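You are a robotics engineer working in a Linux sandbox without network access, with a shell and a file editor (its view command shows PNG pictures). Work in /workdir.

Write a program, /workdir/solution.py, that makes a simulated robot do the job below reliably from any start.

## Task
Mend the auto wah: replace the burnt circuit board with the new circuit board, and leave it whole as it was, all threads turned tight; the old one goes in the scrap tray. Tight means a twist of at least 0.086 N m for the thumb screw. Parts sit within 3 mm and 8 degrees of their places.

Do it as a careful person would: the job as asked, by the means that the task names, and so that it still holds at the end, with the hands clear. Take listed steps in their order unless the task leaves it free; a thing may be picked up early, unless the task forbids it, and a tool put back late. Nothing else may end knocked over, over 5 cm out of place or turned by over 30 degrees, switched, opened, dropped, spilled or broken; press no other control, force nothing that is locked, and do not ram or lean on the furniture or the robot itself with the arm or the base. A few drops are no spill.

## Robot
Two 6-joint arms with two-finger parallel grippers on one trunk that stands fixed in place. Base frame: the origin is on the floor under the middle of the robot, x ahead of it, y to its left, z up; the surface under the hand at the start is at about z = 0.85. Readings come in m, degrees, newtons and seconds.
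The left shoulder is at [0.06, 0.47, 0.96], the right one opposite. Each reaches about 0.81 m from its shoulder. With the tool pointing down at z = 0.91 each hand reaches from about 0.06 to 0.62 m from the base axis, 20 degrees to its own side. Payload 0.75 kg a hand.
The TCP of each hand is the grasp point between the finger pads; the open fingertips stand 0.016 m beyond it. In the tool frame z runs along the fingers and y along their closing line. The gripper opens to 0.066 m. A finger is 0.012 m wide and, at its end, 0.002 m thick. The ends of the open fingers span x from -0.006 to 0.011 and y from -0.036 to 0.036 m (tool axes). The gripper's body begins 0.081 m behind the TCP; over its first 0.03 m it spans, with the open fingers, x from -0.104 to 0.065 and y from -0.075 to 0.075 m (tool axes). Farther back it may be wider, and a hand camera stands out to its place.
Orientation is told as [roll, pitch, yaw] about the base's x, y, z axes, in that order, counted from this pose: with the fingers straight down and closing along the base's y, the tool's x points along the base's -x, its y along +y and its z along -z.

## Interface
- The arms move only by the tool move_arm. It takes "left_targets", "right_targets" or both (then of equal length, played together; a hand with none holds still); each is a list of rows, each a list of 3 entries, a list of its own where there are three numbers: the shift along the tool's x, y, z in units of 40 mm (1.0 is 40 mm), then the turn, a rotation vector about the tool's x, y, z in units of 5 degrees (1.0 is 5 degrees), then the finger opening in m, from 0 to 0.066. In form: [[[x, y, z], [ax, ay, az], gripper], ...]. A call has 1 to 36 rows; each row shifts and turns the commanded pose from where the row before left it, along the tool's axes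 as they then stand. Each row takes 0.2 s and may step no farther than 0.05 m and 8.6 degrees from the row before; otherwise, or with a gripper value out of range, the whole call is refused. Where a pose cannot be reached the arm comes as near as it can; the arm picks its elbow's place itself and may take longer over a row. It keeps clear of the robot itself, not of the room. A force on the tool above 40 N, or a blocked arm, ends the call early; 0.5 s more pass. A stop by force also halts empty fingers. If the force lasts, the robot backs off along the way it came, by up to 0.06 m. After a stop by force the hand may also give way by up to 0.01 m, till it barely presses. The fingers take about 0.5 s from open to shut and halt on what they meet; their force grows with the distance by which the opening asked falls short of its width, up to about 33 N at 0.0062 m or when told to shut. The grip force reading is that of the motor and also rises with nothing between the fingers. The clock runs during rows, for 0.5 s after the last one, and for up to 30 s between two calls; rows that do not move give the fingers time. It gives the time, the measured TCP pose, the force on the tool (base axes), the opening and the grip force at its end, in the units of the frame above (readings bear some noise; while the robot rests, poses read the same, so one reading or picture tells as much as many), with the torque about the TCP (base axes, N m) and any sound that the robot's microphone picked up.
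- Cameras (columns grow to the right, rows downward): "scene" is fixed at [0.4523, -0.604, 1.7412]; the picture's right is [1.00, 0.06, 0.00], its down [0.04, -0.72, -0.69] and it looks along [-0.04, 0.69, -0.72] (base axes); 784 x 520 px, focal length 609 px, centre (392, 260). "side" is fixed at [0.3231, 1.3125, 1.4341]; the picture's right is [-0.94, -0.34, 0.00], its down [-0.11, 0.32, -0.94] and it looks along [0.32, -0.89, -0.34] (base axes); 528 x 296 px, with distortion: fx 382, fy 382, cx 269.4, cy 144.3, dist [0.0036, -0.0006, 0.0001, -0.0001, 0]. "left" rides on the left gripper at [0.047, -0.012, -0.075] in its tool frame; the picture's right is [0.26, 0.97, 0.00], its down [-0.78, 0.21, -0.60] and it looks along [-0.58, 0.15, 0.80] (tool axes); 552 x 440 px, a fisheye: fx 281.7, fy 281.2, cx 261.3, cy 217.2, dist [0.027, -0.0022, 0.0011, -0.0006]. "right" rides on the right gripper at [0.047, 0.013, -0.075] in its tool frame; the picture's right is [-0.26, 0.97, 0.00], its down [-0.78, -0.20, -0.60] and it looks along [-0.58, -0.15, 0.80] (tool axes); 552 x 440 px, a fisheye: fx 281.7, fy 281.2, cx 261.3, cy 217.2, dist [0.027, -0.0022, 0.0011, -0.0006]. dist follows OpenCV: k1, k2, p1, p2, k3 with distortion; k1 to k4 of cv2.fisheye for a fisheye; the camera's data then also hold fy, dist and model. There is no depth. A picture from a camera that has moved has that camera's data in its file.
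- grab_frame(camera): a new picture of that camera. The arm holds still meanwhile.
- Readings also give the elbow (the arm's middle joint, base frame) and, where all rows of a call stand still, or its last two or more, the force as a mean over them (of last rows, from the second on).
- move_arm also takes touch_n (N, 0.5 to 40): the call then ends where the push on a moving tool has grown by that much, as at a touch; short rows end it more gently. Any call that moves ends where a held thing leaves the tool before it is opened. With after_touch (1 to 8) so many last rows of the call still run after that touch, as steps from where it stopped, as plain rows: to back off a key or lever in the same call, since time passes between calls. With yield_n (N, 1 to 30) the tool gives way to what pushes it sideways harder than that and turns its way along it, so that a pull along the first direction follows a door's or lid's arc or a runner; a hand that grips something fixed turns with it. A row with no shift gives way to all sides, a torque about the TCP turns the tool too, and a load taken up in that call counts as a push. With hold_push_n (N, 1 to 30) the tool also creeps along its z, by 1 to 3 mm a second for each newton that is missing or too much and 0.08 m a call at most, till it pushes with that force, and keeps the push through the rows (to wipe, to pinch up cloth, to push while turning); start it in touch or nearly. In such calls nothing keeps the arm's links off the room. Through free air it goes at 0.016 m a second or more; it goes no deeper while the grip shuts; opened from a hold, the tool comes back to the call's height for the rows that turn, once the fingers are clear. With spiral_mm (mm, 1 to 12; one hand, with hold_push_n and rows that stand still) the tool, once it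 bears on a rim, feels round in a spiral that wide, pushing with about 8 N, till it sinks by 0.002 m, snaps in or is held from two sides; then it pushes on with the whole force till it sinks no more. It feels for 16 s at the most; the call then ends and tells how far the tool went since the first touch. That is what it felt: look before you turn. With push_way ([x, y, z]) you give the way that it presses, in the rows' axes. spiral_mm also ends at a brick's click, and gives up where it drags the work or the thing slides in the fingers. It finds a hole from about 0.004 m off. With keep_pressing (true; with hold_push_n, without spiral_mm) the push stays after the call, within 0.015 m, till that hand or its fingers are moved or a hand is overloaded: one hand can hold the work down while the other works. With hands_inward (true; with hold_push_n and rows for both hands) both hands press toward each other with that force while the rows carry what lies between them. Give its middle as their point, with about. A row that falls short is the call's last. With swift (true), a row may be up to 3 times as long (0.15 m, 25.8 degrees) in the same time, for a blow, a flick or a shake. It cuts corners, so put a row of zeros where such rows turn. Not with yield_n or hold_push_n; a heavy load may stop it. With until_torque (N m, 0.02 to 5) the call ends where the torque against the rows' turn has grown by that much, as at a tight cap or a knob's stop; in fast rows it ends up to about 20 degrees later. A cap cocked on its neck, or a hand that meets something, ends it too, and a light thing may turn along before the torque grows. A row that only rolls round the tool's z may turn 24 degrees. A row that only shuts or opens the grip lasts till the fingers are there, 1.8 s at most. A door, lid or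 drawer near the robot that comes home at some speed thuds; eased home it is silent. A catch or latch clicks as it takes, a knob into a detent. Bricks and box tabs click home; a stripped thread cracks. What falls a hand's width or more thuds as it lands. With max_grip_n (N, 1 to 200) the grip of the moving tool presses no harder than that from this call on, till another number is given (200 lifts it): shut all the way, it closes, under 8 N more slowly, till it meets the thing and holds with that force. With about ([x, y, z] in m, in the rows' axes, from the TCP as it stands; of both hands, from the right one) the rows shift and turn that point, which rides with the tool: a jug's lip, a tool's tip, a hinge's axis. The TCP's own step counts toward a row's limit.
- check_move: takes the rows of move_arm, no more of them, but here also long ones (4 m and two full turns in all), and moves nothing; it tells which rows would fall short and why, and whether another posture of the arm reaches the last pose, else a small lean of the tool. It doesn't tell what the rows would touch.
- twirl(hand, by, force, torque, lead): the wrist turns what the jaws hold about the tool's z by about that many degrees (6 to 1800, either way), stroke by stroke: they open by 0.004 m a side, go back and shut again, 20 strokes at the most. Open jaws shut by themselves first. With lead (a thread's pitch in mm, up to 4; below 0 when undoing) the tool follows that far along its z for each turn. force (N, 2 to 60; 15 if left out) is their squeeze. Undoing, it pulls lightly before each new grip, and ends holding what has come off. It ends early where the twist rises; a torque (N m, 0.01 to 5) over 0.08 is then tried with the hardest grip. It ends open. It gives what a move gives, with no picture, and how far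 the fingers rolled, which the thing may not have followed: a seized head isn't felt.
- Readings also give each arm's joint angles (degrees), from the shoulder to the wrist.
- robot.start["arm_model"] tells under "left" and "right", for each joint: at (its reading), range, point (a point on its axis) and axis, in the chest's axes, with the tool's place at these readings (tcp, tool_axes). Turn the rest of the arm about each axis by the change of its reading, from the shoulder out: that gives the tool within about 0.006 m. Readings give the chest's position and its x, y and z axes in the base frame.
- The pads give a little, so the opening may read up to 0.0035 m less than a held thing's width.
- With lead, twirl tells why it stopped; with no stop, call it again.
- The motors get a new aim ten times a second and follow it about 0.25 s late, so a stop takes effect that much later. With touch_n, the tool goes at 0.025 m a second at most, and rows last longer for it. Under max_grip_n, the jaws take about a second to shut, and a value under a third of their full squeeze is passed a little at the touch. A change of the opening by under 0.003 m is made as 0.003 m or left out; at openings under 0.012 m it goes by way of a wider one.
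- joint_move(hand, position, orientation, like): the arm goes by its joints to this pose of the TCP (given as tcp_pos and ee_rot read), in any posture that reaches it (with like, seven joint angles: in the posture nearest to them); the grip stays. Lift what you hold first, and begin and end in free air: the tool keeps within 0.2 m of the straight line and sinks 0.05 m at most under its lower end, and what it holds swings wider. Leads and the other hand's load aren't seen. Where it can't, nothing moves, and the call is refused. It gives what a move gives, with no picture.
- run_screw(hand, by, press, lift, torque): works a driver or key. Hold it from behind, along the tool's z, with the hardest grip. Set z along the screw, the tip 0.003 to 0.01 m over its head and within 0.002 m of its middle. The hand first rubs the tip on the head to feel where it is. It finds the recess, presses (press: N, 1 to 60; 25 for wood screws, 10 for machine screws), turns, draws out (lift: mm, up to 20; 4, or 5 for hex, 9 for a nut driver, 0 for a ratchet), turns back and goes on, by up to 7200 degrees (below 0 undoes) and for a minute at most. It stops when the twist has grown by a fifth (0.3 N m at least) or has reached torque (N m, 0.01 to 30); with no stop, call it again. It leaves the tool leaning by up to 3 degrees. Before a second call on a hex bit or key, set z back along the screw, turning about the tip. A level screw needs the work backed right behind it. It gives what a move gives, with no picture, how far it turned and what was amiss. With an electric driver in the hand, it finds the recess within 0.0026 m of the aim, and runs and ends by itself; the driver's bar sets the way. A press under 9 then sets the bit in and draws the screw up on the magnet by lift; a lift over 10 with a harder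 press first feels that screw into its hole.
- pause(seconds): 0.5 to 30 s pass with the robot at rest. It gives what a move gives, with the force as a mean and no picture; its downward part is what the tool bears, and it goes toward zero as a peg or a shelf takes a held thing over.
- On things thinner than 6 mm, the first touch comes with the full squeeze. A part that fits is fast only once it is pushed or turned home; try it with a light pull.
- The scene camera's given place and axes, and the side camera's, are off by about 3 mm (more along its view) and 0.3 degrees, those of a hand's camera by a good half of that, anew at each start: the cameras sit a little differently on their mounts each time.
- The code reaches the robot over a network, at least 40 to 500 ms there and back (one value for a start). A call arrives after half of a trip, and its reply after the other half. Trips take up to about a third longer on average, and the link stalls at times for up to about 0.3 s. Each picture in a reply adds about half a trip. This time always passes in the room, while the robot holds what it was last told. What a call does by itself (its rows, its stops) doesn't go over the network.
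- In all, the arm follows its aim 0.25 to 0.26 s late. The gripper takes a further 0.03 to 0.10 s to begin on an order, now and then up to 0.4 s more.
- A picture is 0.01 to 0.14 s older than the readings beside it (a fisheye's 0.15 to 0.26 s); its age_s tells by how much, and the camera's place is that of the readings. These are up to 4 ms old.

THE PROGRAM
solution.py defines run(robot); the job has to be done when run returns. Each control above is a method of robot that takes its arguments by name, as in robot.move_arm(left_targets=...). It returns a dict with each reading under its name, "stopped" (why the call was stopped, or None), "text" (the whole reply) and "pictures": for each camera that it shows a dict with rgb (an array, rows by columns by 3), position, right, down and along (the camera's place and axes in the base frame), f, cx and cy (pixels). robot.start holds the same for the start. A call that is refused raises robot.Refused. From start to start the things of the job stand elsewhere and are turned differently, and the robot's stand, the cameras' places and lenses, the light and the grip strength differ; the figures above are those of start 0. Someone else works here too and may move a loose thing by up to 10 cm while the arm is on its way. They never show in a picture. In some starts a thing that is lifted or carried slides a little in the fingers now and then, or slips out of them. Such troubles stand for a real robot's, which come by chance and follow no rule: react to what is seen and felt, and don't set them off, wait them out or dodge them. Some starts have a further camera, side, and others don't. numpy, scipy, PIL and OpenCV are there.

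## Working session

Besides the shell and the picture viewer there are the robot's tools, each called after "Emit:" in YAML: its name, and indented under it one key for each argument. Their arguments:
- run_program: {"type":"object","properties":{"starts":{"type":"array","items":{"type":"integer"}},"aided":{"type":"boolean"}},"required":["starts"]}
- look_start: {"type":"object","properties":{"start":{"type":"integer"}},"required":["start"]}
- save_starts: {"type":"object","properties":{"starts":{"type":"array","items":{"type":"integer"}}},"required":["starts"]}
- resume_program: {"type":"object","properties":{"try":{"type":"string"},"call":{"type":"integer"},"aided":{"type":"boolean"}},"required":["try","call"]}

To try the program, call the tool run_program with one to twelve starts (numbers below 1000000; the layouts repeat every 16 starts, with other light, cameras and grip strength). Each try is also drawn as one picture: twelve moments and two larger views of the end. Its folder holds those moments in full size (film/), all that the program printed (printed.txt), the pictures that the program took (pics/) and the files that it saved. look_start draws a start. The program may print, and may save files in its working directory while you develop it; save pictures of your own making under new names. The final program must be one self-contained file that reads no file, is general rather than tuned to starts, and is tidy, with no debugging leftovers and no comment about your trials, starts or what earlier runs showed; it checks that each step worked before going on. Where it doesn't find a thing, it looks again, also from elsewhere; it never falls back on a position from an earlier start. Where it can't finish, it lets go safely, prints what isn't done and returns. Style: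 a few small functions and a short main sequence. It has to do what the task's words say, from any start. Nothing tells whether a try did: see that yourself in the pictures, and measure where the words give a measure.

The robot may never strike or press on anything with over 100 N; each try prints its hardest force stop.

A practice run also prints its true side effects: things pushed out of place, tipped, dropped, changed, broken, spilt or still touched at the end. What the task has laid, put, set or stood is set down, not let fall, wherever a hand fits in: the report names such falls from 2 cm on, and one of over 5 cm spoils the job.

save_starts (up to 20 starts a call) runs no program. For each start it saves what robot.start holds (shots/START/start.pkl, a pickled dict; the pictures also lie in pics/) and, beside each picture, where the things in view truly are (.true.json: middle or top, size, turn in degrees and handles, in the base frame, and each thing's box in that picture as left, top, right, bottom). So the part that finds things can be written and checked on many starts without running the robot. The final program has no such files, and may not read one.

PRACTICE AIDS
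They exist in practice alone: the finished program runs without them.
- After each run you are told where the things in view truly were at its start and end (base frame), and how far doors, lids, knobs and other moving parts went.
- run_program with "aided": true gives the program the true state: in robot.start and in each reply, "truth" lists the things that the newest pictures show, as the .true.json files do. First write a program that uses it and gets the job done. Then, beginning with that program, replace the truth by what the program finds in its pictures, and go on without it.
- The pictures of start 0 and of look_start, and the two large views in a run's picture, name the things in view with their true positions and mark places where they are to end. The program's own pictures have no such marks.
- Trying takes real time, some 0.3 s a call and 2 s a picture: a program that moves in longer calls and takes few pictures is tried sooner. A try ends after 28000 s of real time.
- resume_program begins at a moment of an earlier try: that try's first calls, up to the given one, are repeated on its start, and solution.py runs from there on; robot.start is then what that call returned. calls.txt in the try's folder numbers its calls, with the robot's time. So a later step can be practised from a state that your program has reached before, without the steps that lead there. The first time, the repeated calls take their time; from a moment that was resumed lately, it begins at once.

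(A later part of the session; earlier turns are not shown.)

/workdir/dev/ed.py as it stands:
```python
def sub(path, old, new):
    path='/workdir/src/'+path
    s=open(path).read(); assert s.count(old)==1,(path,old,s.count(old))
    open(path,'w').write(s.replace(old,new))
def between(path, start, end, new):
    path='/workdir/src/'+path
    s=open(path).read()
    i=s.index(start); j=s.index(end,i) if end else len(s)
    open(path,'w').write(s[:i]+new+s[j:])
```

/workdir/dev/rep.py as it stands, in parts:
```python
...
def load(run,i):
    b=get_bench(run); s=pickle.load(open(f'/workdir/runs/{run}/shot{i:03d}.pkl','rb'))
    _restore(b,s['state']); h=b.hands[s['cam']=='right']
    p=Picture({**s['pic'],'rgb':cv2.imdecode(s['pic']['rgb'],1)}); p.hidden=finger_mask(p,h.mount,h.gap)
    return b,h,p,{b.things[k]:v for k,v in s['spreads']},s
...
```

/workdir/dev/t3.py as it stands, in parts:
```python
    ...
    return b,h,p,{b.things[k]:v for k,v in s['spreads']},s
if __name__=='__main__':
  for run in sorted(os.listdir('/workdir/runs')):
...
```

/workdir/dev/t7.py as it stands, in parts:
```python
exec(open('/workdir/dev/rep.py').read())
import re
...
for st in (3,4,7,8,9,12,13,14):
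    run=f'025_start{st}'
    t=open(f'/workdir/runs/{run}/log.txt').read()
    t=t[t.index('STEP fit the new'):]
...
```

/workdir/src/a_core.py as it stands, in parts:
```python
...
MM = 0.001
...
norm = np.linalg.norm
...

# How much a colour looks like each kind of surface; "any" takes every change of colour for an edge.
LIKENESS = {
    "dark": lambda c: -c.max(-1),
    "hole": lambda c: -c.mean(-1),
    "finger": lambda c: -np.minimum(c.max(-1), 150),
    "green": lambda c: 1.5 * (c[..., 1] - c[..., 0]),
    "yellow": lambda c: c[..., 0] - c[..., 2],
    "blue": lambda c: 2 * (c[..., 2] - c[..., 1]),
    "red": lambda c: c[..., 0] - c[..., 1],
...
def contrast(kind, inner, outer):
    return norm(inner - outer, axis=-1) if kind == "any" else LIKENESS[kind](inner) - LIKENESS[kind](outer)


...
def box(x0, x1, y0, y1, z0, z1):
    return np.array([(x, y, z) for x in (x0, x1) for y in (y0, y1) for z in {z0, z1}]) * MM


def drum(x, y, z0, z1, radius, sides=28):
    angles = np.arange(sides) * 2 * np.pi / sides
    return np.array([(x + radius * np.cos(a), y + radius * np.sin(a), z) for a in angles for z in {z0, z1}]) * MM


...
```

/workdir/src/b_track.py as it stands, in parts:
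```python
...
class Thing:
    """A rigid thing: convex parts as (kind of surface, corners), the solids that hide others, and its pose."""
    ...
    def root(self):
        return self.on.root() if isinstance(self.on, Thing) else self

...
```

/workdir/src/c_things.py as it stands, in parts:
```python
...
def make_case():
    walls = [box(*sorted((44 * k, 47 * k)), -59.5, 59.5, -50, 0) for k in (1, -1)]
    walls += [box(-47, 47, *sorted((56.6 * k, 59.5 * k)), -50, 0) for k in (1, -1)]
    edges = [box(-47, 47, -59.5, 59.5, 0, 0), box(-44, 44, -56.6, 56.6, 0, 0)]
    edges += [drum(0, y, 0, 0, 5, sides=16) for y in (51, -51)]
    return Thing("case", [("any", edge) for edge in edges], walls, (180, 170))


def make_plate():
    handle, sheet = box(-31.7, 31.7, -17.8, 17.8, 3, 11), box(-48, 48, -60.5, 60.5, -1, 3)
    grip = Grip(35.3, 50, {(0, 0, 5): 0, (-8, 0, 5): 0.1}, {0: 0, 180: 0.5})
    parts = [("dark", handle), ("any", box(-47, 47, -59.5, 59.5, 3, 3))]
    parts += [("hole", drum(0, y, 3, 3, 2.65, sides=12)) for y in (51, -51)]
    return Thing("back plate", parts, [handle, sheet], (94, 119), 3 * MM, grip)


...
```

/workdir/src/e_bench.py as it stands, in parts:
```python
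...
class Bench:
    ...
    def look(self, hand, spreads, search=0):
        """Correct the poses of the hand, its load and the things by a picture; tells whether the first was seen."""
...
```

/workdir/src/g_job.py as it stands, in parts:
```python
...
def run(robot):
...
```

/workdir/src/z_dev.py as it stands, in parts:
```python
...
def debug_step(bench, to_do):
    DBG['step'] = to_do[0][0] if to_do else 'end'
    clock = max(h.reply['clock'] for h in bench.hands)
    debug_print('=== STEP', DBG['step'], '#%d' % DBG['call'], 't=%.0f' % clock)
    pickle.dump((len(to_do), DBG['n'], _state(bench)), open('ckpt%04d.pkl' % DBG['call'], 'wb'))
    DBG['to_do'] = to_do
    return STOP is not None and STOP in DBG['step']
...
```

View /workdir/dev/c.png

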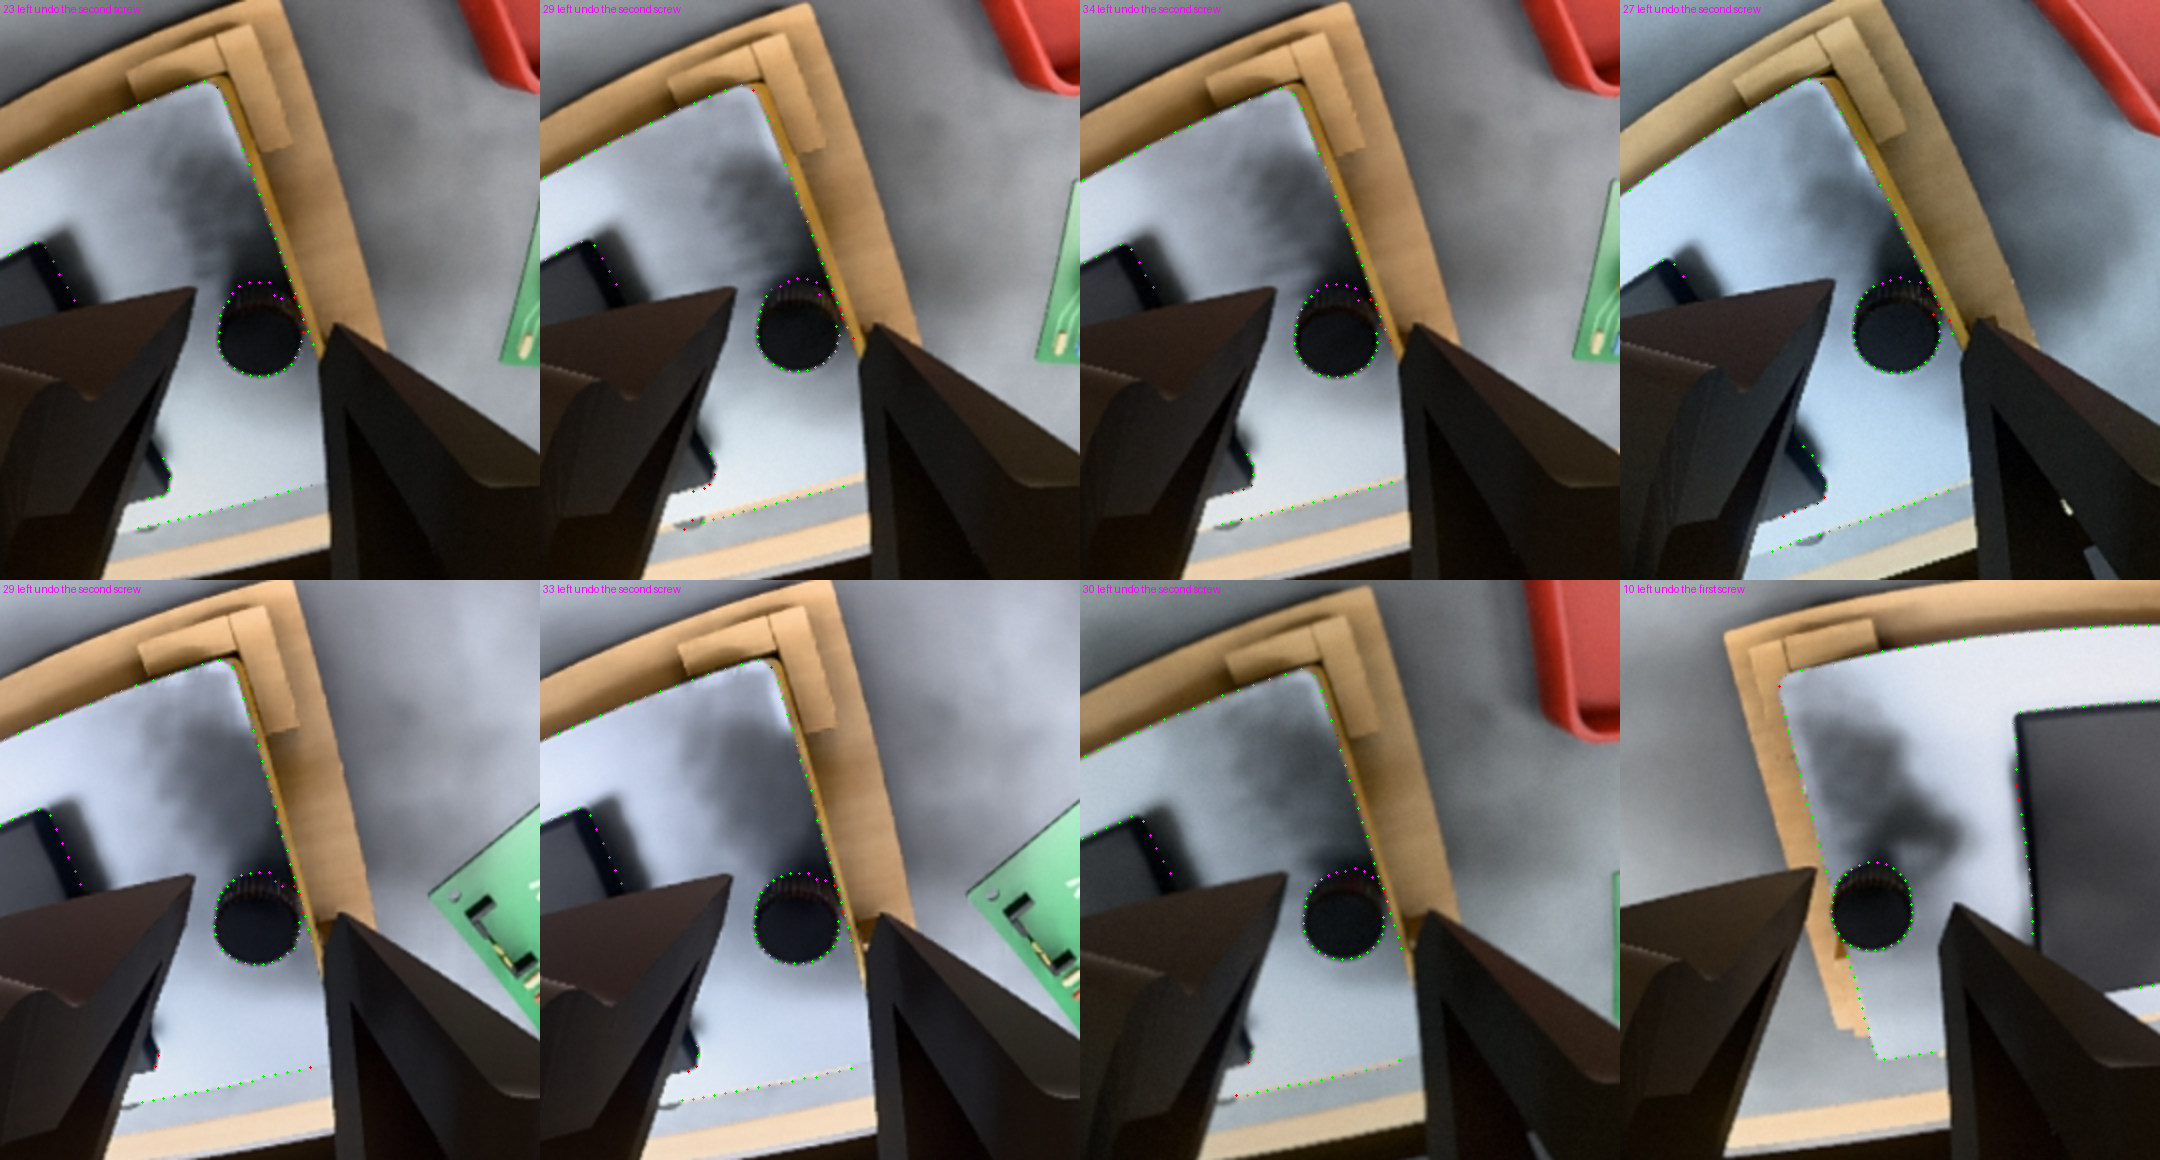

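```bash
cd /workdir && cat > /tmp/e.py <<'E'
exec(open('/workdir/dev/ed.py').read())
sub('a_core.py','''# How much a colour looks like each kind of surface; "any" takes every change of colour for an edge.''','''# How much a colour looks like each kind of surface.''')
sub('a_core.py','''    "blue": lambda''','''    "grey": lambda c: c[..., 2] - c[..., 0],
    "blue": lambda''')
sub('a_core.py','''    return norm(inner - outer, axis=-1) if kind == "any" else LIKENESS[kind](inner) - LIKENESS[kind](outer)
''','''    """How clear an edge is. The kind "any" takes every change of colour, unless the inner side is the yellower."""
    if kind == "any":
        return norm(inner - outer, axis=-1) - np.maximum(contrast("yellow", inner, outer), 0)
    return LIKENESS[kind](inner) - LIKENESS[kind](outer)
''')
between('c_things.py','''    edges = [box(-47''','''

def make_plate''','''    parts = [("hole", box(-44, 44, -56.6, 56.6, 0, 0))] + [("grey", drum(0, y, 0, 0, 5, sides=16)) for y in (51, -51)]
    return Thing("case", parts, walls, (180, 170))
''')
E
python3 /tmp/e.py
cat > dev/t9.py <<'E'
# sequential replay of the looks within steps
exec(open('/workdir/dev/rep.py').read())
import re
debug_shot=lambda *a,**k: None
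def replay(run,step,show):
    t=open(f'/workdir/runs/{run}/log.txt').read()
    for part in t.split('=== STEP ')[1:]:
        if not re.match(step,part): continue
        prev=None; out=[]
        for m in re.finditer(r'LOOK (\d+) |(turned|DOWN|gripped|CAUGHT|TROUBLE)',part):
            if not m[1]:
                if prev and show(m[2],None,None,None): out.append(show(m[2],b,h,sp))
                continue
            b,h,p,sp,s=load(run,int(m[1]))
            if prev and prev[0]==h.side and prev[3] is not None and prev[3]==b.things.index(next(iter(sp)).root()) and not s['search']: h.error=prev[1]
            if prev:
                for k,(on,f) in prev[2].items():
                    if (b.things[k].on and b.things[k].on in b.things and b.things.index(b.things[k].on))==on and b.things[k] in b.screws: b.things[k].frame=f
            h.picture=lambda: p
            b.look(h,sp,s['search']); del h.picture
            prev=(h.side,h.error,{k:(b.things.index(x.on),x.frame) for k,x in enumerate(b.things) if x.on in b.things},b.things.index(next(iter(sp)).root()))
        print(run[4:],part.split(' #')[0][:16],' '.join(out),flush=True)
if __name__=='__main__':
    def show(tag,b,h,sp):
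        if tag!='turned': return None
        if b is None: return True
        x=next(iter(sp)); return '%.1f'%(x.frame[2,3]/MM-3)+('' if b.plate.match>0.8 else '(%.2f)'%b.plate.match)
    for st in sys.argv[1:]: replay(f'025_start{st}','undo|tighten',show)
E
(python3 dev/t9.py 3 4 7 8 > /tmp/a.txt &  python3 dev/t9.py 9 12 13 14 > /tmp/b.txt; wait); cat /tmp/a.txt /tmp/b.txt
```

```text
start3 undo the first s -0.2 0.5 1.0 1.6 2.3 2.8 3.5 3.4
start3 undo the second  -0.9 0.0 0.2 1.0 1.3 2.5 3.1 3.3 3.2 3.7 4.0 4.3 4.1 3.8 3.6 4.5 3.8 3.2 3.7 3.1 3.8 2.8 3.8 3.7 3.0 3.3
start3 tighten the firs 4.3 3.6 3.0 2.3 1.5 0.5 -0.3 -0.6
start3 tighten the seco 3.9 3.4 2.6 2.2(0.80) 1.4 0.8 0.3(0.73) 0.1(0.73) -0.5
start4 undo the first s -0.2 0.7 1.4 1.9 2.7 2.9 3.6 3.4
start4 undo the second  -0.6 0.5 0.6 1.3 2.2 3.0 3.5 3.4 3.8 2.8 2.8 2.3 2.6 3.5 4.1 4.1 3.5 2.6 2.6 2.9 3.0 2.9 3.7 4.0 3.9 3.5 3.2 2.6 3.7 4.1 3.1 3.1 3.6 3.3 3.7 4.3 4.9 5.1 5.1 4.5 4.4
start4 tighten the firs 3.0 2.6 2.0 1.1 0.5 -0.3 -1.0 -1.1
start4 tighten the seco 3.6 2.9 2.0 1.3 0.6 -0.2 -1.1 -1.5(0.74)
start7 undo the first s -0.6 0.3 0.9 1.7 2.2 3.0 3.4 4.0
start7 undo the second  -0.3 0.3 0.9 1.5 2.0 2.8 3.4 4.1
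start7 tighten the firs 3.3 2.8 2.0 1.3 0.6 -0.0 -0.5 -1.0
start7 tighten the seco 3.8(0.75) 3.2(0.74) 2.3(0.70) 2.3(0.71) 1.5(0.74) 0.8(0.74) 0.4(0.79) 0.3(0.71) -0.4(0.73) -0.4(0.69)
start8 undo the first s -0.1(0.79) 0.7 1.4 1.7 2.5 3.1 3.8 4.4
start8 undo the second  -0.8 -0.1 0.6 1.1 1.4 2.7 3.1 3.1 3.1
start8 tighten the firs 3.4 2.8 2.1 1.5 0.9 0.2 -0.7 -1.0 -1.4 -1.2
start8 tighten the seco 3.8 2.7 2.1(0.73) 1.3 0.6 -0.0(0.80) 0.0(0.76) -1.0 -0.9(0.79) -1.1(0.68)
start9 undo the first s -0.0 0.6 1.1 1.9 2.5 3.0 3.8 3.6
start9 undo the second  -0.1 0.3 0.6 1.1 1.5 1.8 2.3 1.9 2.9 2.8 2.9 3.1
start12 undo the first s 0.3 1.3(0.65) 2.1 2.5 3.5(0.78) 4.2(0.79) 4.5 5.9(0.74)
start12 undo the second  -0.4 0.4 1.4 1.5 1.9 3.0 3.2 3.8 3.1
start13 undo the first s -0.3 0.4 1.0 1.9 2.4 3.1 3.7 4.5
start13 undo the second  -0.8 -0.1 0.5 1.1 1.8 2.4 3.1 3.5 4.1
start13 tighten the firs 4.2 2.9 2.0 1.6 1.2 0.6 -0.2 -1.2 -1.5
start13 tighten the seco 4.4 4.0 3.5 2.7 2.2 1.5 0.8 0.4
start14 undo the first s -0.2 0.6 1.1 1.8 2.7 3.0 3.8 3.8
start14 undo the second  -0.7 0.1 0.4 1.1 2.0 2.0 3.0 3.5 3.5 3.7 3.5 4.0 3.0 2.6 3.3 3.3 3.6 2.9 2.4 2.5 3.1 2.8
start14 tighten the firs 3.5 2.8 2.3 1.7 0.8 0.1 -0.5 -0.8
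start14 tighten the seco 3.7 2.9 2.3 1.2 0.8 -0.0 -0.5 -1.1
```

```bash
cd /workdir && for s in 3 7 8 13 14; do echo "--- $s"; awk '/STEP tighten/{f=1} f' runs/025_start$s/log.txt | grep -E "turned.*stopped|STEP" | sed -e 's/tool \[[^]]*\]//' -e 's/stopped in row/row/' -e 's/(readings.*//' -e 's/the commanded.*//' -e 's/the torque against//'| cut -c1-250; done; grep -m1 "turned.*stopped" runs/025_start8/log.txt
```

```text
--- 3
=== STEP tighten the first screw #976 t=1181
#1056 turned -0.3 by 221 left t=1322.7  [-0.3, -3.4, -104.1] F [3.4, -3.0, 3.6] T [0.16, 0.25, -0.2] gap 0.0144 32.9 row 25 (left hand): the torque grew by the amount asked; 
#1072 turned -0.6 by 3 left t=1339.5  [1.5, 1.7, 113.1] F [-2.1, 3.0, -0.5] T [-0.12, -0.03, -0.23] gap 0.0146 32.8 row 3 (left hand): the torque grew by the amount asked; 
=== STEP tighten the second screw #1074 t=1341
#1158 turned 0.0 by 88 left t=1487.5  [-1.2, 2.2, 21.7] F [-1.0, 3.4, 0.4] T [0.07, 0.05, -0.05] gap 0.0144 33.1 row 12 (left hand): the torque grew by the amount asked; 
#1170 turned -0.2 by 134 left t=1503.3  [-2.6, 1.3, -24.1] F [-3.8, 7.5, -4.7] T [-0.26, -0.06, -0.12] gap 0.0144 32.6 row 15 (left hand): the torque grew by the amount asked; 
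#1180 turned -0.5 by 6 left t=1514.3  [2.8, 1.5, 103.7] F [5.9, -6.0, 3.4] T [0.14, 0.13, -0.23] gap 0.0144 32.8 row 3 (left hand): the torque grew by the amount asked; 
=== STEP put the burnt board in the scrap tray #1182 t=1516
=== STEP end #1182 t=1516
--- 7
=== STEP tighten the first screw #1079 t=1150
#1165 turned -0.5 by 218 left t=1296.7  [3.1, 0.4, -104.1] F [0.2, 0.3, -1.1] T [-0.14, -0.06, -0.19] gap 0.0143 33.0 row 24 (left hand): the torque grew by the amount asked; 
#1179 turned -1.0 by 3 left t=1311.9  [-1.9, 1.1, 111.4] F [-1.0, 2.1, -1.3] T [-0.25, -0.21, -0.17] gap 0.0147 32.5 row 3 (left hand): the torque grew by the amount asked; 
=== STEP tighten the second screw #1181 t=1313
#1220 turned 2.3 by 121 left t=1377.1  [0.9, -2.6, -13.9] F [5.4, -8.2, 2.4] T [0.41, 0.14, -0.1] gap 0.0143 32.9 row 15 (left hand): the torque grew by the amount asked; 
#1255 turned 0.8 by 69 left t=1433.8  [-2.5, -2.0, 38.2] F [2.3, -3.1, 0.7] T [-0.02, -0.09, 0.0] gap 0.0143 33.2 row 10 (left hand): the torque grew by the amount asked; 
#1291 turned -0.4 by 44 left t=1491.5  [-3.1, -1.9, 62.8] F [4.6, -5.9, 3.7] T [0.25, 0.19, -0.17] gap 0.0143 32.8 row 6 (left hand): the torque grew by the amount asked; 
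#1303 turned -0.4 by 8 left t=1503.4  [-3.8, 1.1, 98.8] F [2.9, -3.3, 0.1] T [0.19, 0.11, -0.17] gap 0.0147 33.0 row 3 (left hand): the torque grew by the amount asked; 
=== STEP put the burnt board in the scrap tray #1305 t=1505
=== STEP end #1305 t=1505
--- 8
=== STEP tighten the first screw #864 t=939
#955 turned -0.8 by 70 left t=1087.8  [-1.5, -3.8, 48.6] F [-0.3, 1.0, 1.1] T [0.11, -0.11, -0.15] gap 0.0145 33.5 row 9 (left hand): the torque grew by the amount asked; 
#969 turned -1.1 by 71 left t=1104.5  [-0.9, -3.6, 47.2] F [-1.3, 0.5, 0.0] T [0.06, -0.11, -0.11] gap 0.0145 33.1 row 9 (left hand): the torque grew by the amount asked; 
#982 turned -1.4 by 76 left t=1119.0  [-1.4, -3.4, 42.4] F [-0.1, 1.7, -0.3] T [0.08, -0.09, -0.18] gap 0.0146 32.9 row 9 (left hand): the torque grew by the amount asked; 
#994 turned -1.2 by 10 left t=1131.0  [-3.6, -1.1, 108.5] F [1.2, -1.2, 1.9] T [0.02, 0.14, -0.18] gap 0.0146 32.8 row 3 (left hand): the torque grew by the amount asked; 
=== STEP tighten the second screw #996 t=1132
#1079 turned -0.0 by 80 left t=1262.5  [-0.7, -4.5, 30.4] F [-2.0, 3.5, -0.1] T [-0.12, -0.08, -0.12] gap 0.0146 33.0 row 10 (left hand): the torque grew by the amount asked; 
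#1102 turned -1.0 by 59 left t=1295.5  [-2.5, -4.1, 51.4] F [2.4, -4.1, 2.7] T [0.18, -0.03, 0.0] gap 0.0145 32.5 row 8 (left hand): the torque grew by the amount asked; 
#1113 turned -0.9 by 82 left t=1308.5  [-1.3, -4.6, 28.0] F [-3.0, 4.2, -2.4] T [-0.07, -0.12, -0.18] gap 0.0146 33.5 row 10 (left hand): the torque grew by the amount asked; 
#1125 turned -1.1 by 16 left t=1320.5  [-4.2, -1.7, 93.6] F [-4.4, 6.5, -4.5] T [-0.25, -0.15, -0.19] gap 0.0146 33.0 row 3 (left hand): the torque grew by the amount asked; 
=== STEP put the burnt board in the scrap tray #1127 t=1322
=== STEP end #1127 t=1322
--- 13
=== STEP tighten the first screw #1125 t=1238
#1195 turned 0.6 by 90 left t=1364.2  [1.0, -1.1, 23.2] F [11.4, -14.6, 8.1] T [0.4, 0.34, 0.01] gap 0.0144 33.4 row 11 (left hand): the torque grew by the amount asked; 
#1218 turned -1.2 by 74 left t=1400.4  [0.8, -1.8, 39.1] F [6.7, -8.0, 4.1] T [0.39, 0.27, 0.01] gap 0.0144 32.9 row 10 (left hand): the torque grew by the amount asked; 
#1229 turned -1.5 by 33 left t=1412.7  [-0.6, -1.6, 79.6] F [-1.0, 3.6, 0.1] T [-0.23, 0.05, -0.14] gap 0.0144 33.2 row 5 (left hand): the torque grew by the amount asked; 
=== STEP tighten the second screw #1231 t=1414
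#1317 turned 0.8 by 210 right t=1568.8  [4.0, -0.6, 2.8] F [-2.5, -2.0, -1.6] T [0.06, -0.06, -0.14] gap 0.0144 33.4 row 23 (right hand): the torque grew by the amount asked; 
#1333 turned 0.4 by 6 right t=1585.7  [-3.9, 2.3, -153.9] F [-2.3, -1.9, -1.9] T [-0.07, -0.21, -0.17] gap 0.0144 33.2 row 3 (right hand): the torque grew by the amount asked; 
=== STEP put the burnt board in the scrap tray #1335 t=1587
=== STEP end #1335 t=1587
--- 14
=== STEP tighten the first screw #971 t=1213
#1054 turned -0.5 by 215 left t=1361.8  [1.3, 1.5, -90.4] F [2.2, -1.5, 1.2] T [0.1, 0.35, -0.14] gap 0.0147 33.7 row 24 (left hand): the torque grew by the amount asked; 
#1066 turned -0.8 by 13 left t=1376.6  [-1.4, -2.3, 111.5] F [4.6, -2.7, 2.0] T [0.11, 0.29, -0.23] gap 0.0147 33.0 row 3 (left hand): the torque grew by the amount asked; 
=== STEP tighten the second screw #1068 t=1378
#1151 turned -0.4 by 209 left t=1529.1  [0.8, 2.3, -93.0] F [-7.3, 9.6, 1.0] T [-0.27, -0.19, -0.17] gap 0.0144 33.1 row 23 (left hand): the torque grew by the amount asked; 
#1163 turned -1.1 by 7 left t=1543.3  [-2.0, -1.8, 108.3] F [-6.7, 8.4, -4.6] T [-0.17, -0.16, -0.17] gap 0.0144 33.0 row 3 (left hand): the torque grew by the amount asked; 
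=== STEP put the burnt board in the scrap tray #1165 t=1545
=== STEP end #1340 t=1767
#955 turned -0.8 by 70 left t=1087.8 tool [0.3685 0.175  0.9283] [-1.5, -3.8, 48.6] F [-0.3, 1.0, 1.1] T [0.11, -0.11, -0.15] gap 0.0145 33.5 stopped in row 9 (left hand): the torque grew by the amount asked; the commanded pose is now the measured one
```

```bash
cd /workdir && grep -B6 -A32 "TROUBLE the left" runs/025_start14/log.txt | grep -vE "miss|TRUE (thumb|scrap|wah|new|blue)" | cut -c1-210; grep -B5 "TROUBLE the fingers" runs/025_start8/log.txt | cut -c1-250
```

```text
   SHOT 59 #485 left
   load plate 0.61 [-2.1, 0.0, -24.1] [0.8, -3.4, 0.0] [0.61, 0.5, 0.56, 0.61, 0.39, 0.62, 0.35, 0.34]
#486 send left t=682.5 tool [0.4179 0.2976 0.9293] [1.9, 1.5, -3.4] F [-0.5, -0.2, -0.7] T [-0.12, -0.04, -0.01] gap 0.0 23.6 stopped in row 5 (left hand): the held thing left the tool; the commanded pose is no
!!! TROUBLE the left hand was stopped: stopped in row 5 (left hand): the held thing left the tool; the commanded pose is now the measured one #486 t=682
   TRUE back plate [0.412, 0.293, 0.857] -89.0 0 [0.85, 0.864]
   TRUE burnt circuit board [0.409, 0.121, 0.893] -90.0 0 [0.884, 0.902]
   SHOT 60 #494 left
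   search back plate [(1.0, [0.417, 0.297, 0.853], 1), (1.0, [0.417, 0.297, 0.853], -179), (0.53, [0.401, 0.219, 0.853], -179), (0.53, [0.401, 0.219, 0.853], 1), (1.0, [0.41, 0.296, 0.853], -179), (1.0, [0.41, 
   PLAN back plate left yaw 0 lean 0 to None [0.4134 0.2985 0.853 ] 0 cost 0.35
   LOOK 61 #497 left [ 0.9 -0.6  0.5 -3.5 -0.3  3.5] plate 1.00 [414.5, 295.5, 853.0] [0.0, 0.0, 0.9]
   LOOK 62 #501 left [ 0.6  0.4  0.1 -3.3 -0.5  4.1] plate 0.99 [414.5, 295.5, 853.0] [0.0, 0.0, 0.9]
   glide 0.7,-0.4,-11.1/0.0 -0.1,-0.4,-7.2/-1.3 -0.7,-0.2,-4.8/-0.7 -0.2,-0.7,-1.6/-0.9 -0.0,-0.2,0.0/-1.0 rot [0.  0.3 0.1]
   LOOK 63 #507 left [ 0.6  0.2  0.  -3.3 -0.6  4.2] plate 0.99 [414.5, 295.5, 853.0] [0.0, 0.0, 0.9]
   glide! 0.1,-0.1,-11.6/0.0 -0.5,0.6,-9.2/0.6 0.7,-0.1,-5.9/0.3 0.5,0.1,-2.5/-0.4 -0.3,0.6,-0.0/-0.6 rot [0.1 0.3 0.1]
#512 gripped left t=710.0 tool [0.4169 0.2949 0.8737] [3.2, 0.3, -3.4] F [3.0, -2.6, 7.2] T [0.31, 0.32, 0.06] gap 0.0354 32.7 
   SHOT 64 #518 left
   load plate 0.93 [-2.6, -0.0, -20.9] [-0.1, 0.5, 0.0] [0.93]
   glide -0.3,1.1,-15.7/0.0 0.3,-0.0,-11.9/-0.8 0.6,-0.0,-9.1/-0.6 0.1,-0.2,-5.5/-1.5 -0.3,0.1,-1.9/-2.1 -0.1,-0.1,-0.3/-1.8 rot [-0.   0.3 -0.2]
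   glide! 0.0,0.0,-20.0/0.0 -0.3,-0.0,-17.3/0.0 0.5,-0.1,-14.9/0.3 -0.0,-0.2,-12.2/0.1 -0.5,0.3,-11.7/2.3 -0.7,0.3,-11.4/4.7 -0.9,0.5,-11.3/7.3 rot [0.2 0.6 0.2]
   DOWN at [ 1.  -0.4 -0.4 -0.2 -1.   0.1]
   LOOK 65 #535 left [ 0.6  0.2  0.6 -3.3 -0.7  4.2] plate 0.99 [414.6, 298.8, 853.0] [0.0, 0.0, 0.4]
--
   glide! -1.3,0.6,-11.0/0.0 -1.2,0.8,-9.0/1.0 -0.3,0.5,-5.5/0.5 0.3,0.4,-2.9/0.9 0.2,0.3,-0.1/0.9 rot [-0.   0.9 -0.2]
#1199 gripped left t=1580.0 tool [0.5123 0.4023 0.8714] [0.4, 1.3, 86.8] F [1.1, -0.4, 7.8] T [0.18, 0.42, -0.02] gap 0.0186 32.7 
#1203 send left t=1590.2 tool [0.401  0.1387 0.9846] [-0.4, 1.5, 86.8] F [-1.0, 1.1, -1.4] T [-0.07, -0.24, -0.02] gap 0.0 26.0 stopped in row 13 (left hand): the held thing left the tool; the commanded pose is
!!! TROUBLE the left hand was stopped: stopped in row 13 (left hand): the held thing left the tool; the commanded pose is now the measured one #1203 t=1590
   TRUE back plate [0.409, 0.121, 0.912] -90.0 0 [0.905, 0.919]
   TRUE burnt circuit board [0.366, 0.255, 0.859] 101.0 0 [0.85, 0.868]
   SHOT 155 #1209 left
   search burnt board [(0.52, [0.375, 0.236, 0.85], -168), (0.3, [0.331, 0.22, 0.85], 0), (0.0, [0.427, 0.091, 0.85], -90), (0.0, [0.417, 0.103, 0.85], 180), (0.45, [0.375, 0.241, 0.853], -168), (0.29, [0.362, 
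   PLAN burnt board left yaw 75 lean -4 to None [ 0.3534 -0.0165  0.85  ] 90 cost 3.22
   LOOK 156 #1212 left [ 0.2 -0.1  5.1 -3.   0.1  3.5] board 0.90 [369.8, 259.0, 856.1] [2.2, 0.5, -168.7]
   LOOK 157 #1217 left [ 0.5  1.5  5.3 -3.3 -0.1  4.2] board 0.80 [369.8, 259.0, 856.1] [2.2, 0.5, -168.7]
   LOOK 158 #1220 left [ 0.5  1.6  5.3 -3.5 -0.3  4.3] board 0.79 [369.8, 259.0, 856.1] [2.2, 0.5, -168.7]
   glide 0.2,0.9,-10.8/0.0 -1.1,2.1,-9.7/1.9 -1.3,1.9,-6.5/1.7 -0.9,0.1,-3.2/1.4 0.2,-0.5,-0.4/1.6 rot [0.4 0.7 0.3]
   LOOK 159 #1226 left [ 0.7  1.9  5.5 -3.8 -0.5  4.4] board 0.79 [369.8, 259.0, 856.1] [2.2, 0.5, -168.7]
   glide! 0.1,-0.8,-12.1/0.0 -0.6,-0.4,-9.7/0.2 0.2,0.6,-7.2/0.7 -0.2,0.3,-4.1/0.6 -0.1,0.4,-0.4/-0.1 rot [0.4 1.1 0.2]
#1231 gripped left t=1623.5 tool [0.3736 0.2317 0.8787] [1.1, 5.3, -98.4] F [1.3, -2.3, 5.3] T [0.24, 0.16, -0.01] gap 0.0186 33.2 
   SHOT 160 #1237 left
   load board 0.87 [-26.4, -6.6, -23.3] [2.4, -1.9, -75.1] [0.87]
   glide 0.2,-0.5,-9.1/0.0 -0.1,-0.1,-6.7/0.4 -0.3,0.5,-4.5/1.2 -0.7,1.4,-1.7/1.4 -0.6,1.3,-1.0/2.4 -0.6,1.3,-1.1/3.4 -0.6,1.3,-1.1/4.5 -0.4,0.8,-1.0/5.5 -0.2,0.7,-1.0/6.5 -0.2,0.2,-1.0/7.5 -0.2,0.3,-1.0/8.5 -0
   glide! 0.0,0.0,-20.0/-0.0 0.0,0.1,-20.1/2.8 -0.0,0.2,-20.0/5.4 -0.0,0.3,-20.0/8.1 rot [ 0.2  0.  -0.1]
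   DOWN at [ 0.  -0.4  8.8 -1.4 -0.7 -0. ]
   miss [ 0.2 -0.5  4.4 -0.  -0.2  0. ] bias [ 3.9 -2.2  3.6 -0.4 -0.   0.4] 
   LOOK 70 #531 left [ 9.2  4.4  0.1 -1.9  2.6  5.2] board 0.75 [291.8, -83.5, 850.0] [0.0, 0.0, 8.4]
   glide 0.1,0.2,-6.1/0.0 0.2,0.3,-5.9/2.8 0.4,-0.3,-2.3/2.2 0.2,0.2,-2.5/4.5 -0.1,1.2,-2.0/6.4 0.3,-0.2,1.7/4.8 rot [ 0.3 -0.1  0.2]
   LOOK 71 #538 left [ 9.5  4.2 -0.1 -1.8  2.6  5.4] board 0.79 [291.8, -83.5, 850.0] [0.0, 0.0, 8.4]
   glide! 0.1,-0.2,-10.2/0.0 -0.3,0.8,-10.1/2.9 0.3,-0.2,-6.2/2.0 0.2,0.0,-4.8/3.5 0.5,-1.0,-2.1/3.8 0.3,-0.4,-2.2/5.4 0.1,0.1,-2.1/7.2 -0.2,0.9,-2.1/9.3 rot [0.8 0.1 0.2]
!!! TROUBLE the fingers don't get down to the new board #545 t=634
```

```bash
cd /workdir && for f in runs/*/log.txt runs/*/printed.txt; do if grep -q "left the tool" $f; then echo "$f"; awk '/STEP/{s=$0} /send.*left the tool/{print "    ", s, "|", substr($0,1,75)}' $f; fi; done | cut -c1-170; grep -l "left the tool" runs/*/calls.txt | head -20
```

```text
runs/019_start13/log.txt
     === STEP put the burnt board in the scrap tray #342 t=558 | #419 send left t=658.2 tool [0.4677 0.162  0.9069] [1.7, -2.8, 87.6] F [4.2
runs/019_start15/log.txt
     === STEP put the back plate on #339 t=496 | #362 send left t=520.5 tool [0.4079 0.2418 0.8867] [-1.1, -0.1, 3.3] F [-0.
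runs/025_start14/log.txt
     === STEP take off the back plate #459 t=650 | #486 send left t=682.5 tool [0.4179 0.2976 0.9293] [1.9, 1.5, -3.4] F [-0.5
     === STEP put the burnt board in the scrap tray #1165 t=1545 | #1203 send left t=1590.2 tool [0.401  0.1387 0.9846] [-0.4, 1.5, 86.8] F [-
runs/019_start13/printed.txt
runs/019_start15/printed.txt
runs/025_start14/printed.txt
```

```bash
cd /workdir && for s in 4 14 13 9; do echo "--- $s"; grep -B7 -A2 -E "CAUGHT (battery|back|burnt)" runs/025_start$s/log.txt | grep -vE "miss|TRUE wah" | cut -c1-250; done; echo; for s in 3 4 7 8 9 12 13 14; do awk '/STEP/{s=$3" "$4" "$5" "$6} /DOWN at.*True/{printf "%s %s; ", s, $0}' runs/025_start$s/log.txt | sed -e 's/ *DOWN at//g' -e 's/ True//g' -e 's/the //g' -e 's/  */ /g'; echo; done
```

```text
--- 4
   load battery 0.93 [-3.4, -1.1, -26.9] [-2.5, -4.6, -1.1] [0.93]
   LOOK 108 #929 left [ 0.5 -0.8 -0.3  0.5  0.2 -0.3] board 0.90 [-0.1, 0.1, -24.0] [0.0, 0.0, 0.4] | case 0.93 [410.2, 117.9, 908.0] [0.0, 0.0, 0.1]
   glide 0.6,-0.4,-13.8/0.0 0.8,-0.4,-10.8/-0.4 0.0,0.6,-8.9/0.3 -1.5,1.3,-8.5/2.9 -0.5,0.3,-3.0/0.4 -0.3,-0.2,0.1/0.3 rot [ 0.1  1.  -0.3]
   load battery 0.90 [-3.3, -1.2, -27.1] [-2.5, -4.7, -1.1] [0.9]
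   LOOK 109 #936 left [ 0.4 -0.8 -0.2  0.4  0.3 -0.3] board 0.83 [-0.1, 0.1, -24.0] [0.0, 0.0, 0.4] | case 0.92 [410.2, 117.9, 908.0] [0.0, 0.0, 0.1]
   glide -0.2,-0.4,-8.5/0.0 0.2,-0.6,-4.8/-0.7 -0.4,0.1,-4.3/1.5 -0.2,0.0,-1.8/2.0 -0.4,0.2,-1.7/3.7 -0.3,0.3,-0.7/4.4 rot [ 0.5  1.3 -0.3]
   glide! -0.3,0.3,-6.2/0.0 -0.3,0.5,-5.9/1.9 0.2,0.4,-2.7/0.9 0.5,0.5,-1.6/2.0 0.5,0.6,-1.4/3.4 0.4,0.6,-1.4/4.8 rot [1.  1.3 0.3]
   CAUGHT battery [0. 0.] [-0.4 -0.6  4.4 -1.  -1.3 -0.3]
   TRUE blue battery [0.413, 0.105, 0.898] -89.0 9 [0.885, 0.91]
--- 14
   load battery 0.78 [-2.8, -0.7, -18.1] [-0.8, -6.3, -1.6] [0.78]
   LOOK 97 #753 left [ 1.3 -0.8 -0.9 -2.7  0.4  3.5] board 0.88 [0.4, 0.0, -24.0] [0.0, 0.0, 0.1] | case 0.89 [413.4, 123.5, 908.0] [0.0, 0.0, -0.0]
   glide 0.0,-0.7,-9.2/0.0 0.5,-0.2,-8.9/2.4 -0.1,0.6,-7.6/3.9 -0.4,0.2,-5.9/5.2 0.2,-0.3,-2.8/5.1 0.1,0.1,0.5/4.4 rot [ 0.6 -0.7 -0.4]
   load battery 0.81 [-2.8, -0.6, -18.1] [-0.8, -6.2, -1.7] [0.81]
   LOOK 98 #760 left [ 1.3 -0.8 -1.  -2.7  0.5  3.6] board 0.89 [0.4, 0.1, -24.0] [0.0, 0.0, 0.2] | case 0.88 [413.4, 123.5, 908.0] [0.0, 0.0, -0.0]
   glide 0.2,0.0,-8.3/0.0 -0.2,0.5,-8.3/3.0 -0.2,0.4,-6.2/3.9 0.2,0.1,-3.3/4.0 0.3,-0.1,-2.0/5.7 -0.1,0.4,-1.9/7.6 -0.6,0.8,-1.8/9.4 -0.8,0.9,-1.6/11.0 -0.8,0.9,-1.4/12.4 -0.3,0.3,-0.3/12.7 rot [1.8 0.5 0.4]
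   glide! -0.3,0.3,-5.8/0.0 0.1,0.4,-4.4/0.8 0.5,0.1,-3.2/1.8 0.7,0.1,-2.1/2.8 0.8,0.5,-1.4/4.0 0.7,0.7,-1.3/5.2 rot [ 2.1  0.6 -0. ]
   CAUGHT battery [0. 0.] [-0.7 -0.7  4.3 -2.1 -0.6  0. ]
   TRUE blue battery [0.411, 0.105, 0.899] -88.0 4 [0.888, 0.909]
--- 13
   SHOT 127 #972 right
   load plate 0.87 [4.2, 0.1, -24.8] [-0.0, 20.5, -0.3] [0.87]
   glide 0.1,-0.1,-6.6/0.0 -0.6,-0.7,-7.4/3.7 -0.8,-1.1,-5.4/4.7 -0.3,0.2,-0.6/2.9 rot [-0.3  0.   0.2]
   SHOT 128 #977 right
   load plate 0.86 [4.2, 0.1, -24.7] [-0.1, 20.5, -0.3] [0.86]
   glide -0.3,0.3,-9.7/0.0 -0.2,-0.0,-8.0/1.2 0.2,0.8,-4.5/0.7 -0.0,0.2,-4.2/3.1 -0.6,-0.5,-3.7/5.6 0.4,0.9,1.2/3.7 rot [-0.6  0.3  0.2]
   glide! 0.4,0.9,-4.3/0.0 0.2,0.8,-4.4/1.8 -0.4,0.0,-4.5/3.6 -0.5,-0.6,-4.1/5.4 rot [-1.2  0.6  0.3]
   CAUGHT back plate [0. 0.] [ 0.5  0.6  5.1  1.2 -0.6 -0.3]
   TRUE back plate [0.41, -0.029, 0.917] -90.0 1 [0.908, 0.926]
--- 9
   load board 0.88 [-24.8, 6.6, -24.8] [8.2, 2.6, -105.1] [0.88]
   LOOK 58 #504 left [ 1.9 -0.3  4.9 -5.5  3.3  5.7] tray 0.95 [429.5, -24.5, 850.0] [0.0, 0.0, -2.6]
   glide -0.7,-1.7,-8.7/0.0 0.3,-1.4,-7.6/1.6 -0.3,-0.8,-8.0/4.6 0.3,1.2,-7.9/7.3 0.5,0.8,-3.8/6.2 1.9,-0.7,2.4/3.0 rot [-0.9 -0.5  0.3]
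   load board 0.91 [-24.7, 6.6, -24.7] [8.1, 2.2, -105.1] [0.91]
   LOOK 59 #511 left [ 2.2 -0.4  4.7 -5.5  3.4  5.9] tray 0.93 [429.5, -24.5, 850.0] [0.0, 0.0, -2.6]
   glide 1.5,-0.6,-6.5/0.0 1.0,0.0,-6.8/2.9 -0.2,1.6,-6.6/5.4 -0.3,0.9,-3.6/5.4 0.8,-0.8,3.0/1.8 rot [-0.6  0.1  0. ]
   glide! 0.8,-0.8,-2.5/0.0 0.7,-0.8,-2.5/1.7 0.4,-0.6,-2.5/3.4 -0.1,0.1,-2.6/5.3 rot [-0.3  0.3 -0. ]
   CAUGHT burnt board [0. 0.] [ 0.1 -0.1 11.1  0.3 -0.3  0. ]
   TRUE burnt circuit board [0.423, -0.024, 0.873] -80.0 0 [0.863, 0.882]

put first screw [ 0.2 -0.2 -0.5 -0.4 -0.9 0. ]; put second screw [ 0.4 -0.6 -0.2 -0.7 -0.3 0.1]; take out burnt [ 2.2 2.3 1.4 0.3 0.7 -0.6]; fit new board [ 0.4 -0.3 -0.2 -0.2 -0. -0. ]; put battery back [-0.3 -0.2 -0.9 -0.5 -0.4 -0.2]; put back plate [ 0.9 -0.7 0.1 0.4 0.1 -0.2]; put first screw [-1.1 -0.2 0.6 0.3 -0.1 0. ]; put second screw [-0.2 -0.3 0.1 -0.5 -0.3 -0.3]; 
put first screw [ 0.6 -0.7 -0.5 -0.5 -0.3 0. ]; put second screw [ 0.6 -0.7 -1.1 -0.4 -0.8 0.2]; fit new board [ 0.1 -0.4 -0.1 -0.3 -0.3 0.2]; put battery back [ 0.6 0.5 -0.8 -0.9 0.7 -0.3]; put back plate [-0.2 0.1 0. 0.2 -0.1 -0.2]; put first screw [-0.7 -0.7 0.7 -0.7 0. -0.5]; put second screw [ 0.2 -0.5 -0.7 -0.7 -1.1 0.3]; put burnt board [-0.3 -0.5 0.6 0.6 -1. 0.3]; 
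put first screw [ 0.4 -0.7 0.2 -0.6 -0.6 -0.1]; put second screw [-0.4 -1.1 0.4 -0.8 -0.4 0.2]; take out burnt [ 0.7 0.8 0.7 -0. 0.4 -0.4]; fit new board [ 0.6 0.4 0.2 0.2 0.2 -0.1]; put battery back [ 0.6 -0.5 -1. -1.5 -0.4 0.3]; put back plate [-0.3 -0. 0.4 0.3 0.2 0. ]; put first screw [-0.2 -0.5 0.3 -0.6 -0.4 0. ]; put second screw [ 0.2 -0.4 -0.7 -0.4 -0.8 0.1]; 
put first screw [ 0.9 -0.5 -0.4 -1.7 -1.4 0. ]; put second screw [-0.5 -0. 0.1 -0.7 -0.3 0.2]; take out burnt [ 2.2 -1.1 0.5 0.2 0.1 0.8]; fit new board [ 0.2 -0.1 -0.2 -0.3 -0.2 0.2]; put battery back [ 0.9 -0. -1. -0.1 -1.6 -0.1]; put back plate [ 0.4 -0.6 0.4 0.3 -0.1 -0.3]; put first screw [-0.5 -0.4 -0.1 -0. -0.8 0.4]; put second screw [ 0.6 0. -2.1 -1.5 0. 0.4]; 
put first screw [ 0.8 -0.6 -0.8 -0.7 -0. 0.5]; put second screw [-0.3 0. -0.6 -0.5 -0.6 0.4]; take out burnt [ 1.1 -0.6 0.7 -0. -0.2 0.7]; 
put first screw [ 0.8 -0.4 -0.9 -0.6 -0.3 0.1]; put second screw [ 0.3 -0.7 -0.3 -0.6 -0.8 -0.1]; take out burnt [ 0.1 0.4 0.9 -0.1 0.1 0.3]; 
put first screw [ 0.6 -0.8 -0.5 -0.8 -0.7 -0.1]; put second screw [-0.1 0. 0.3 0.5 -0.8 0. ]; take out burnt [ 2. 0.9 0.2 -0.1 -0.5 -0.8]; fit new board [-0.1 0.4 0.1 0.2 -0.4 0.1]; put battery back [-0.1 0.5 0.7 0.9 -0.9 0.4]; put back plate [-0.5 -0. -0.3 0. -0.1 0.2]; put first screw [-0.3 0.2 -0.1 -0.5 -0.1 -0.6]; put second screw [-0.8 0.6 0.2 0.7 0.8 1.1]; 
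put first screw [ 0.6 -0.2 -0.5 -0.3 -1. 0.3]; put second screw [ 0.9 -0.1 -0.6 -0.5 -1.1 -0. ]; fit new board [ 0.6 0. -0. -0.1 0.3 -0.1]; put battery back [ 0.7 -0.9 0.2 -1.2 -0.1 -0.2]; put back plate [ 0.3 -0.3 0.2 0.4 0. 0.1]; put first screw [-0.4 -0.3 0.2 -0.3 -0.6 -0.1]; put second screw [-0.5 -0.3 -0.3 -0.4 -0.8 0.3]; put burnt board [-0.4 0.5 0.5 0.4 -0.3 0.2]; 
```

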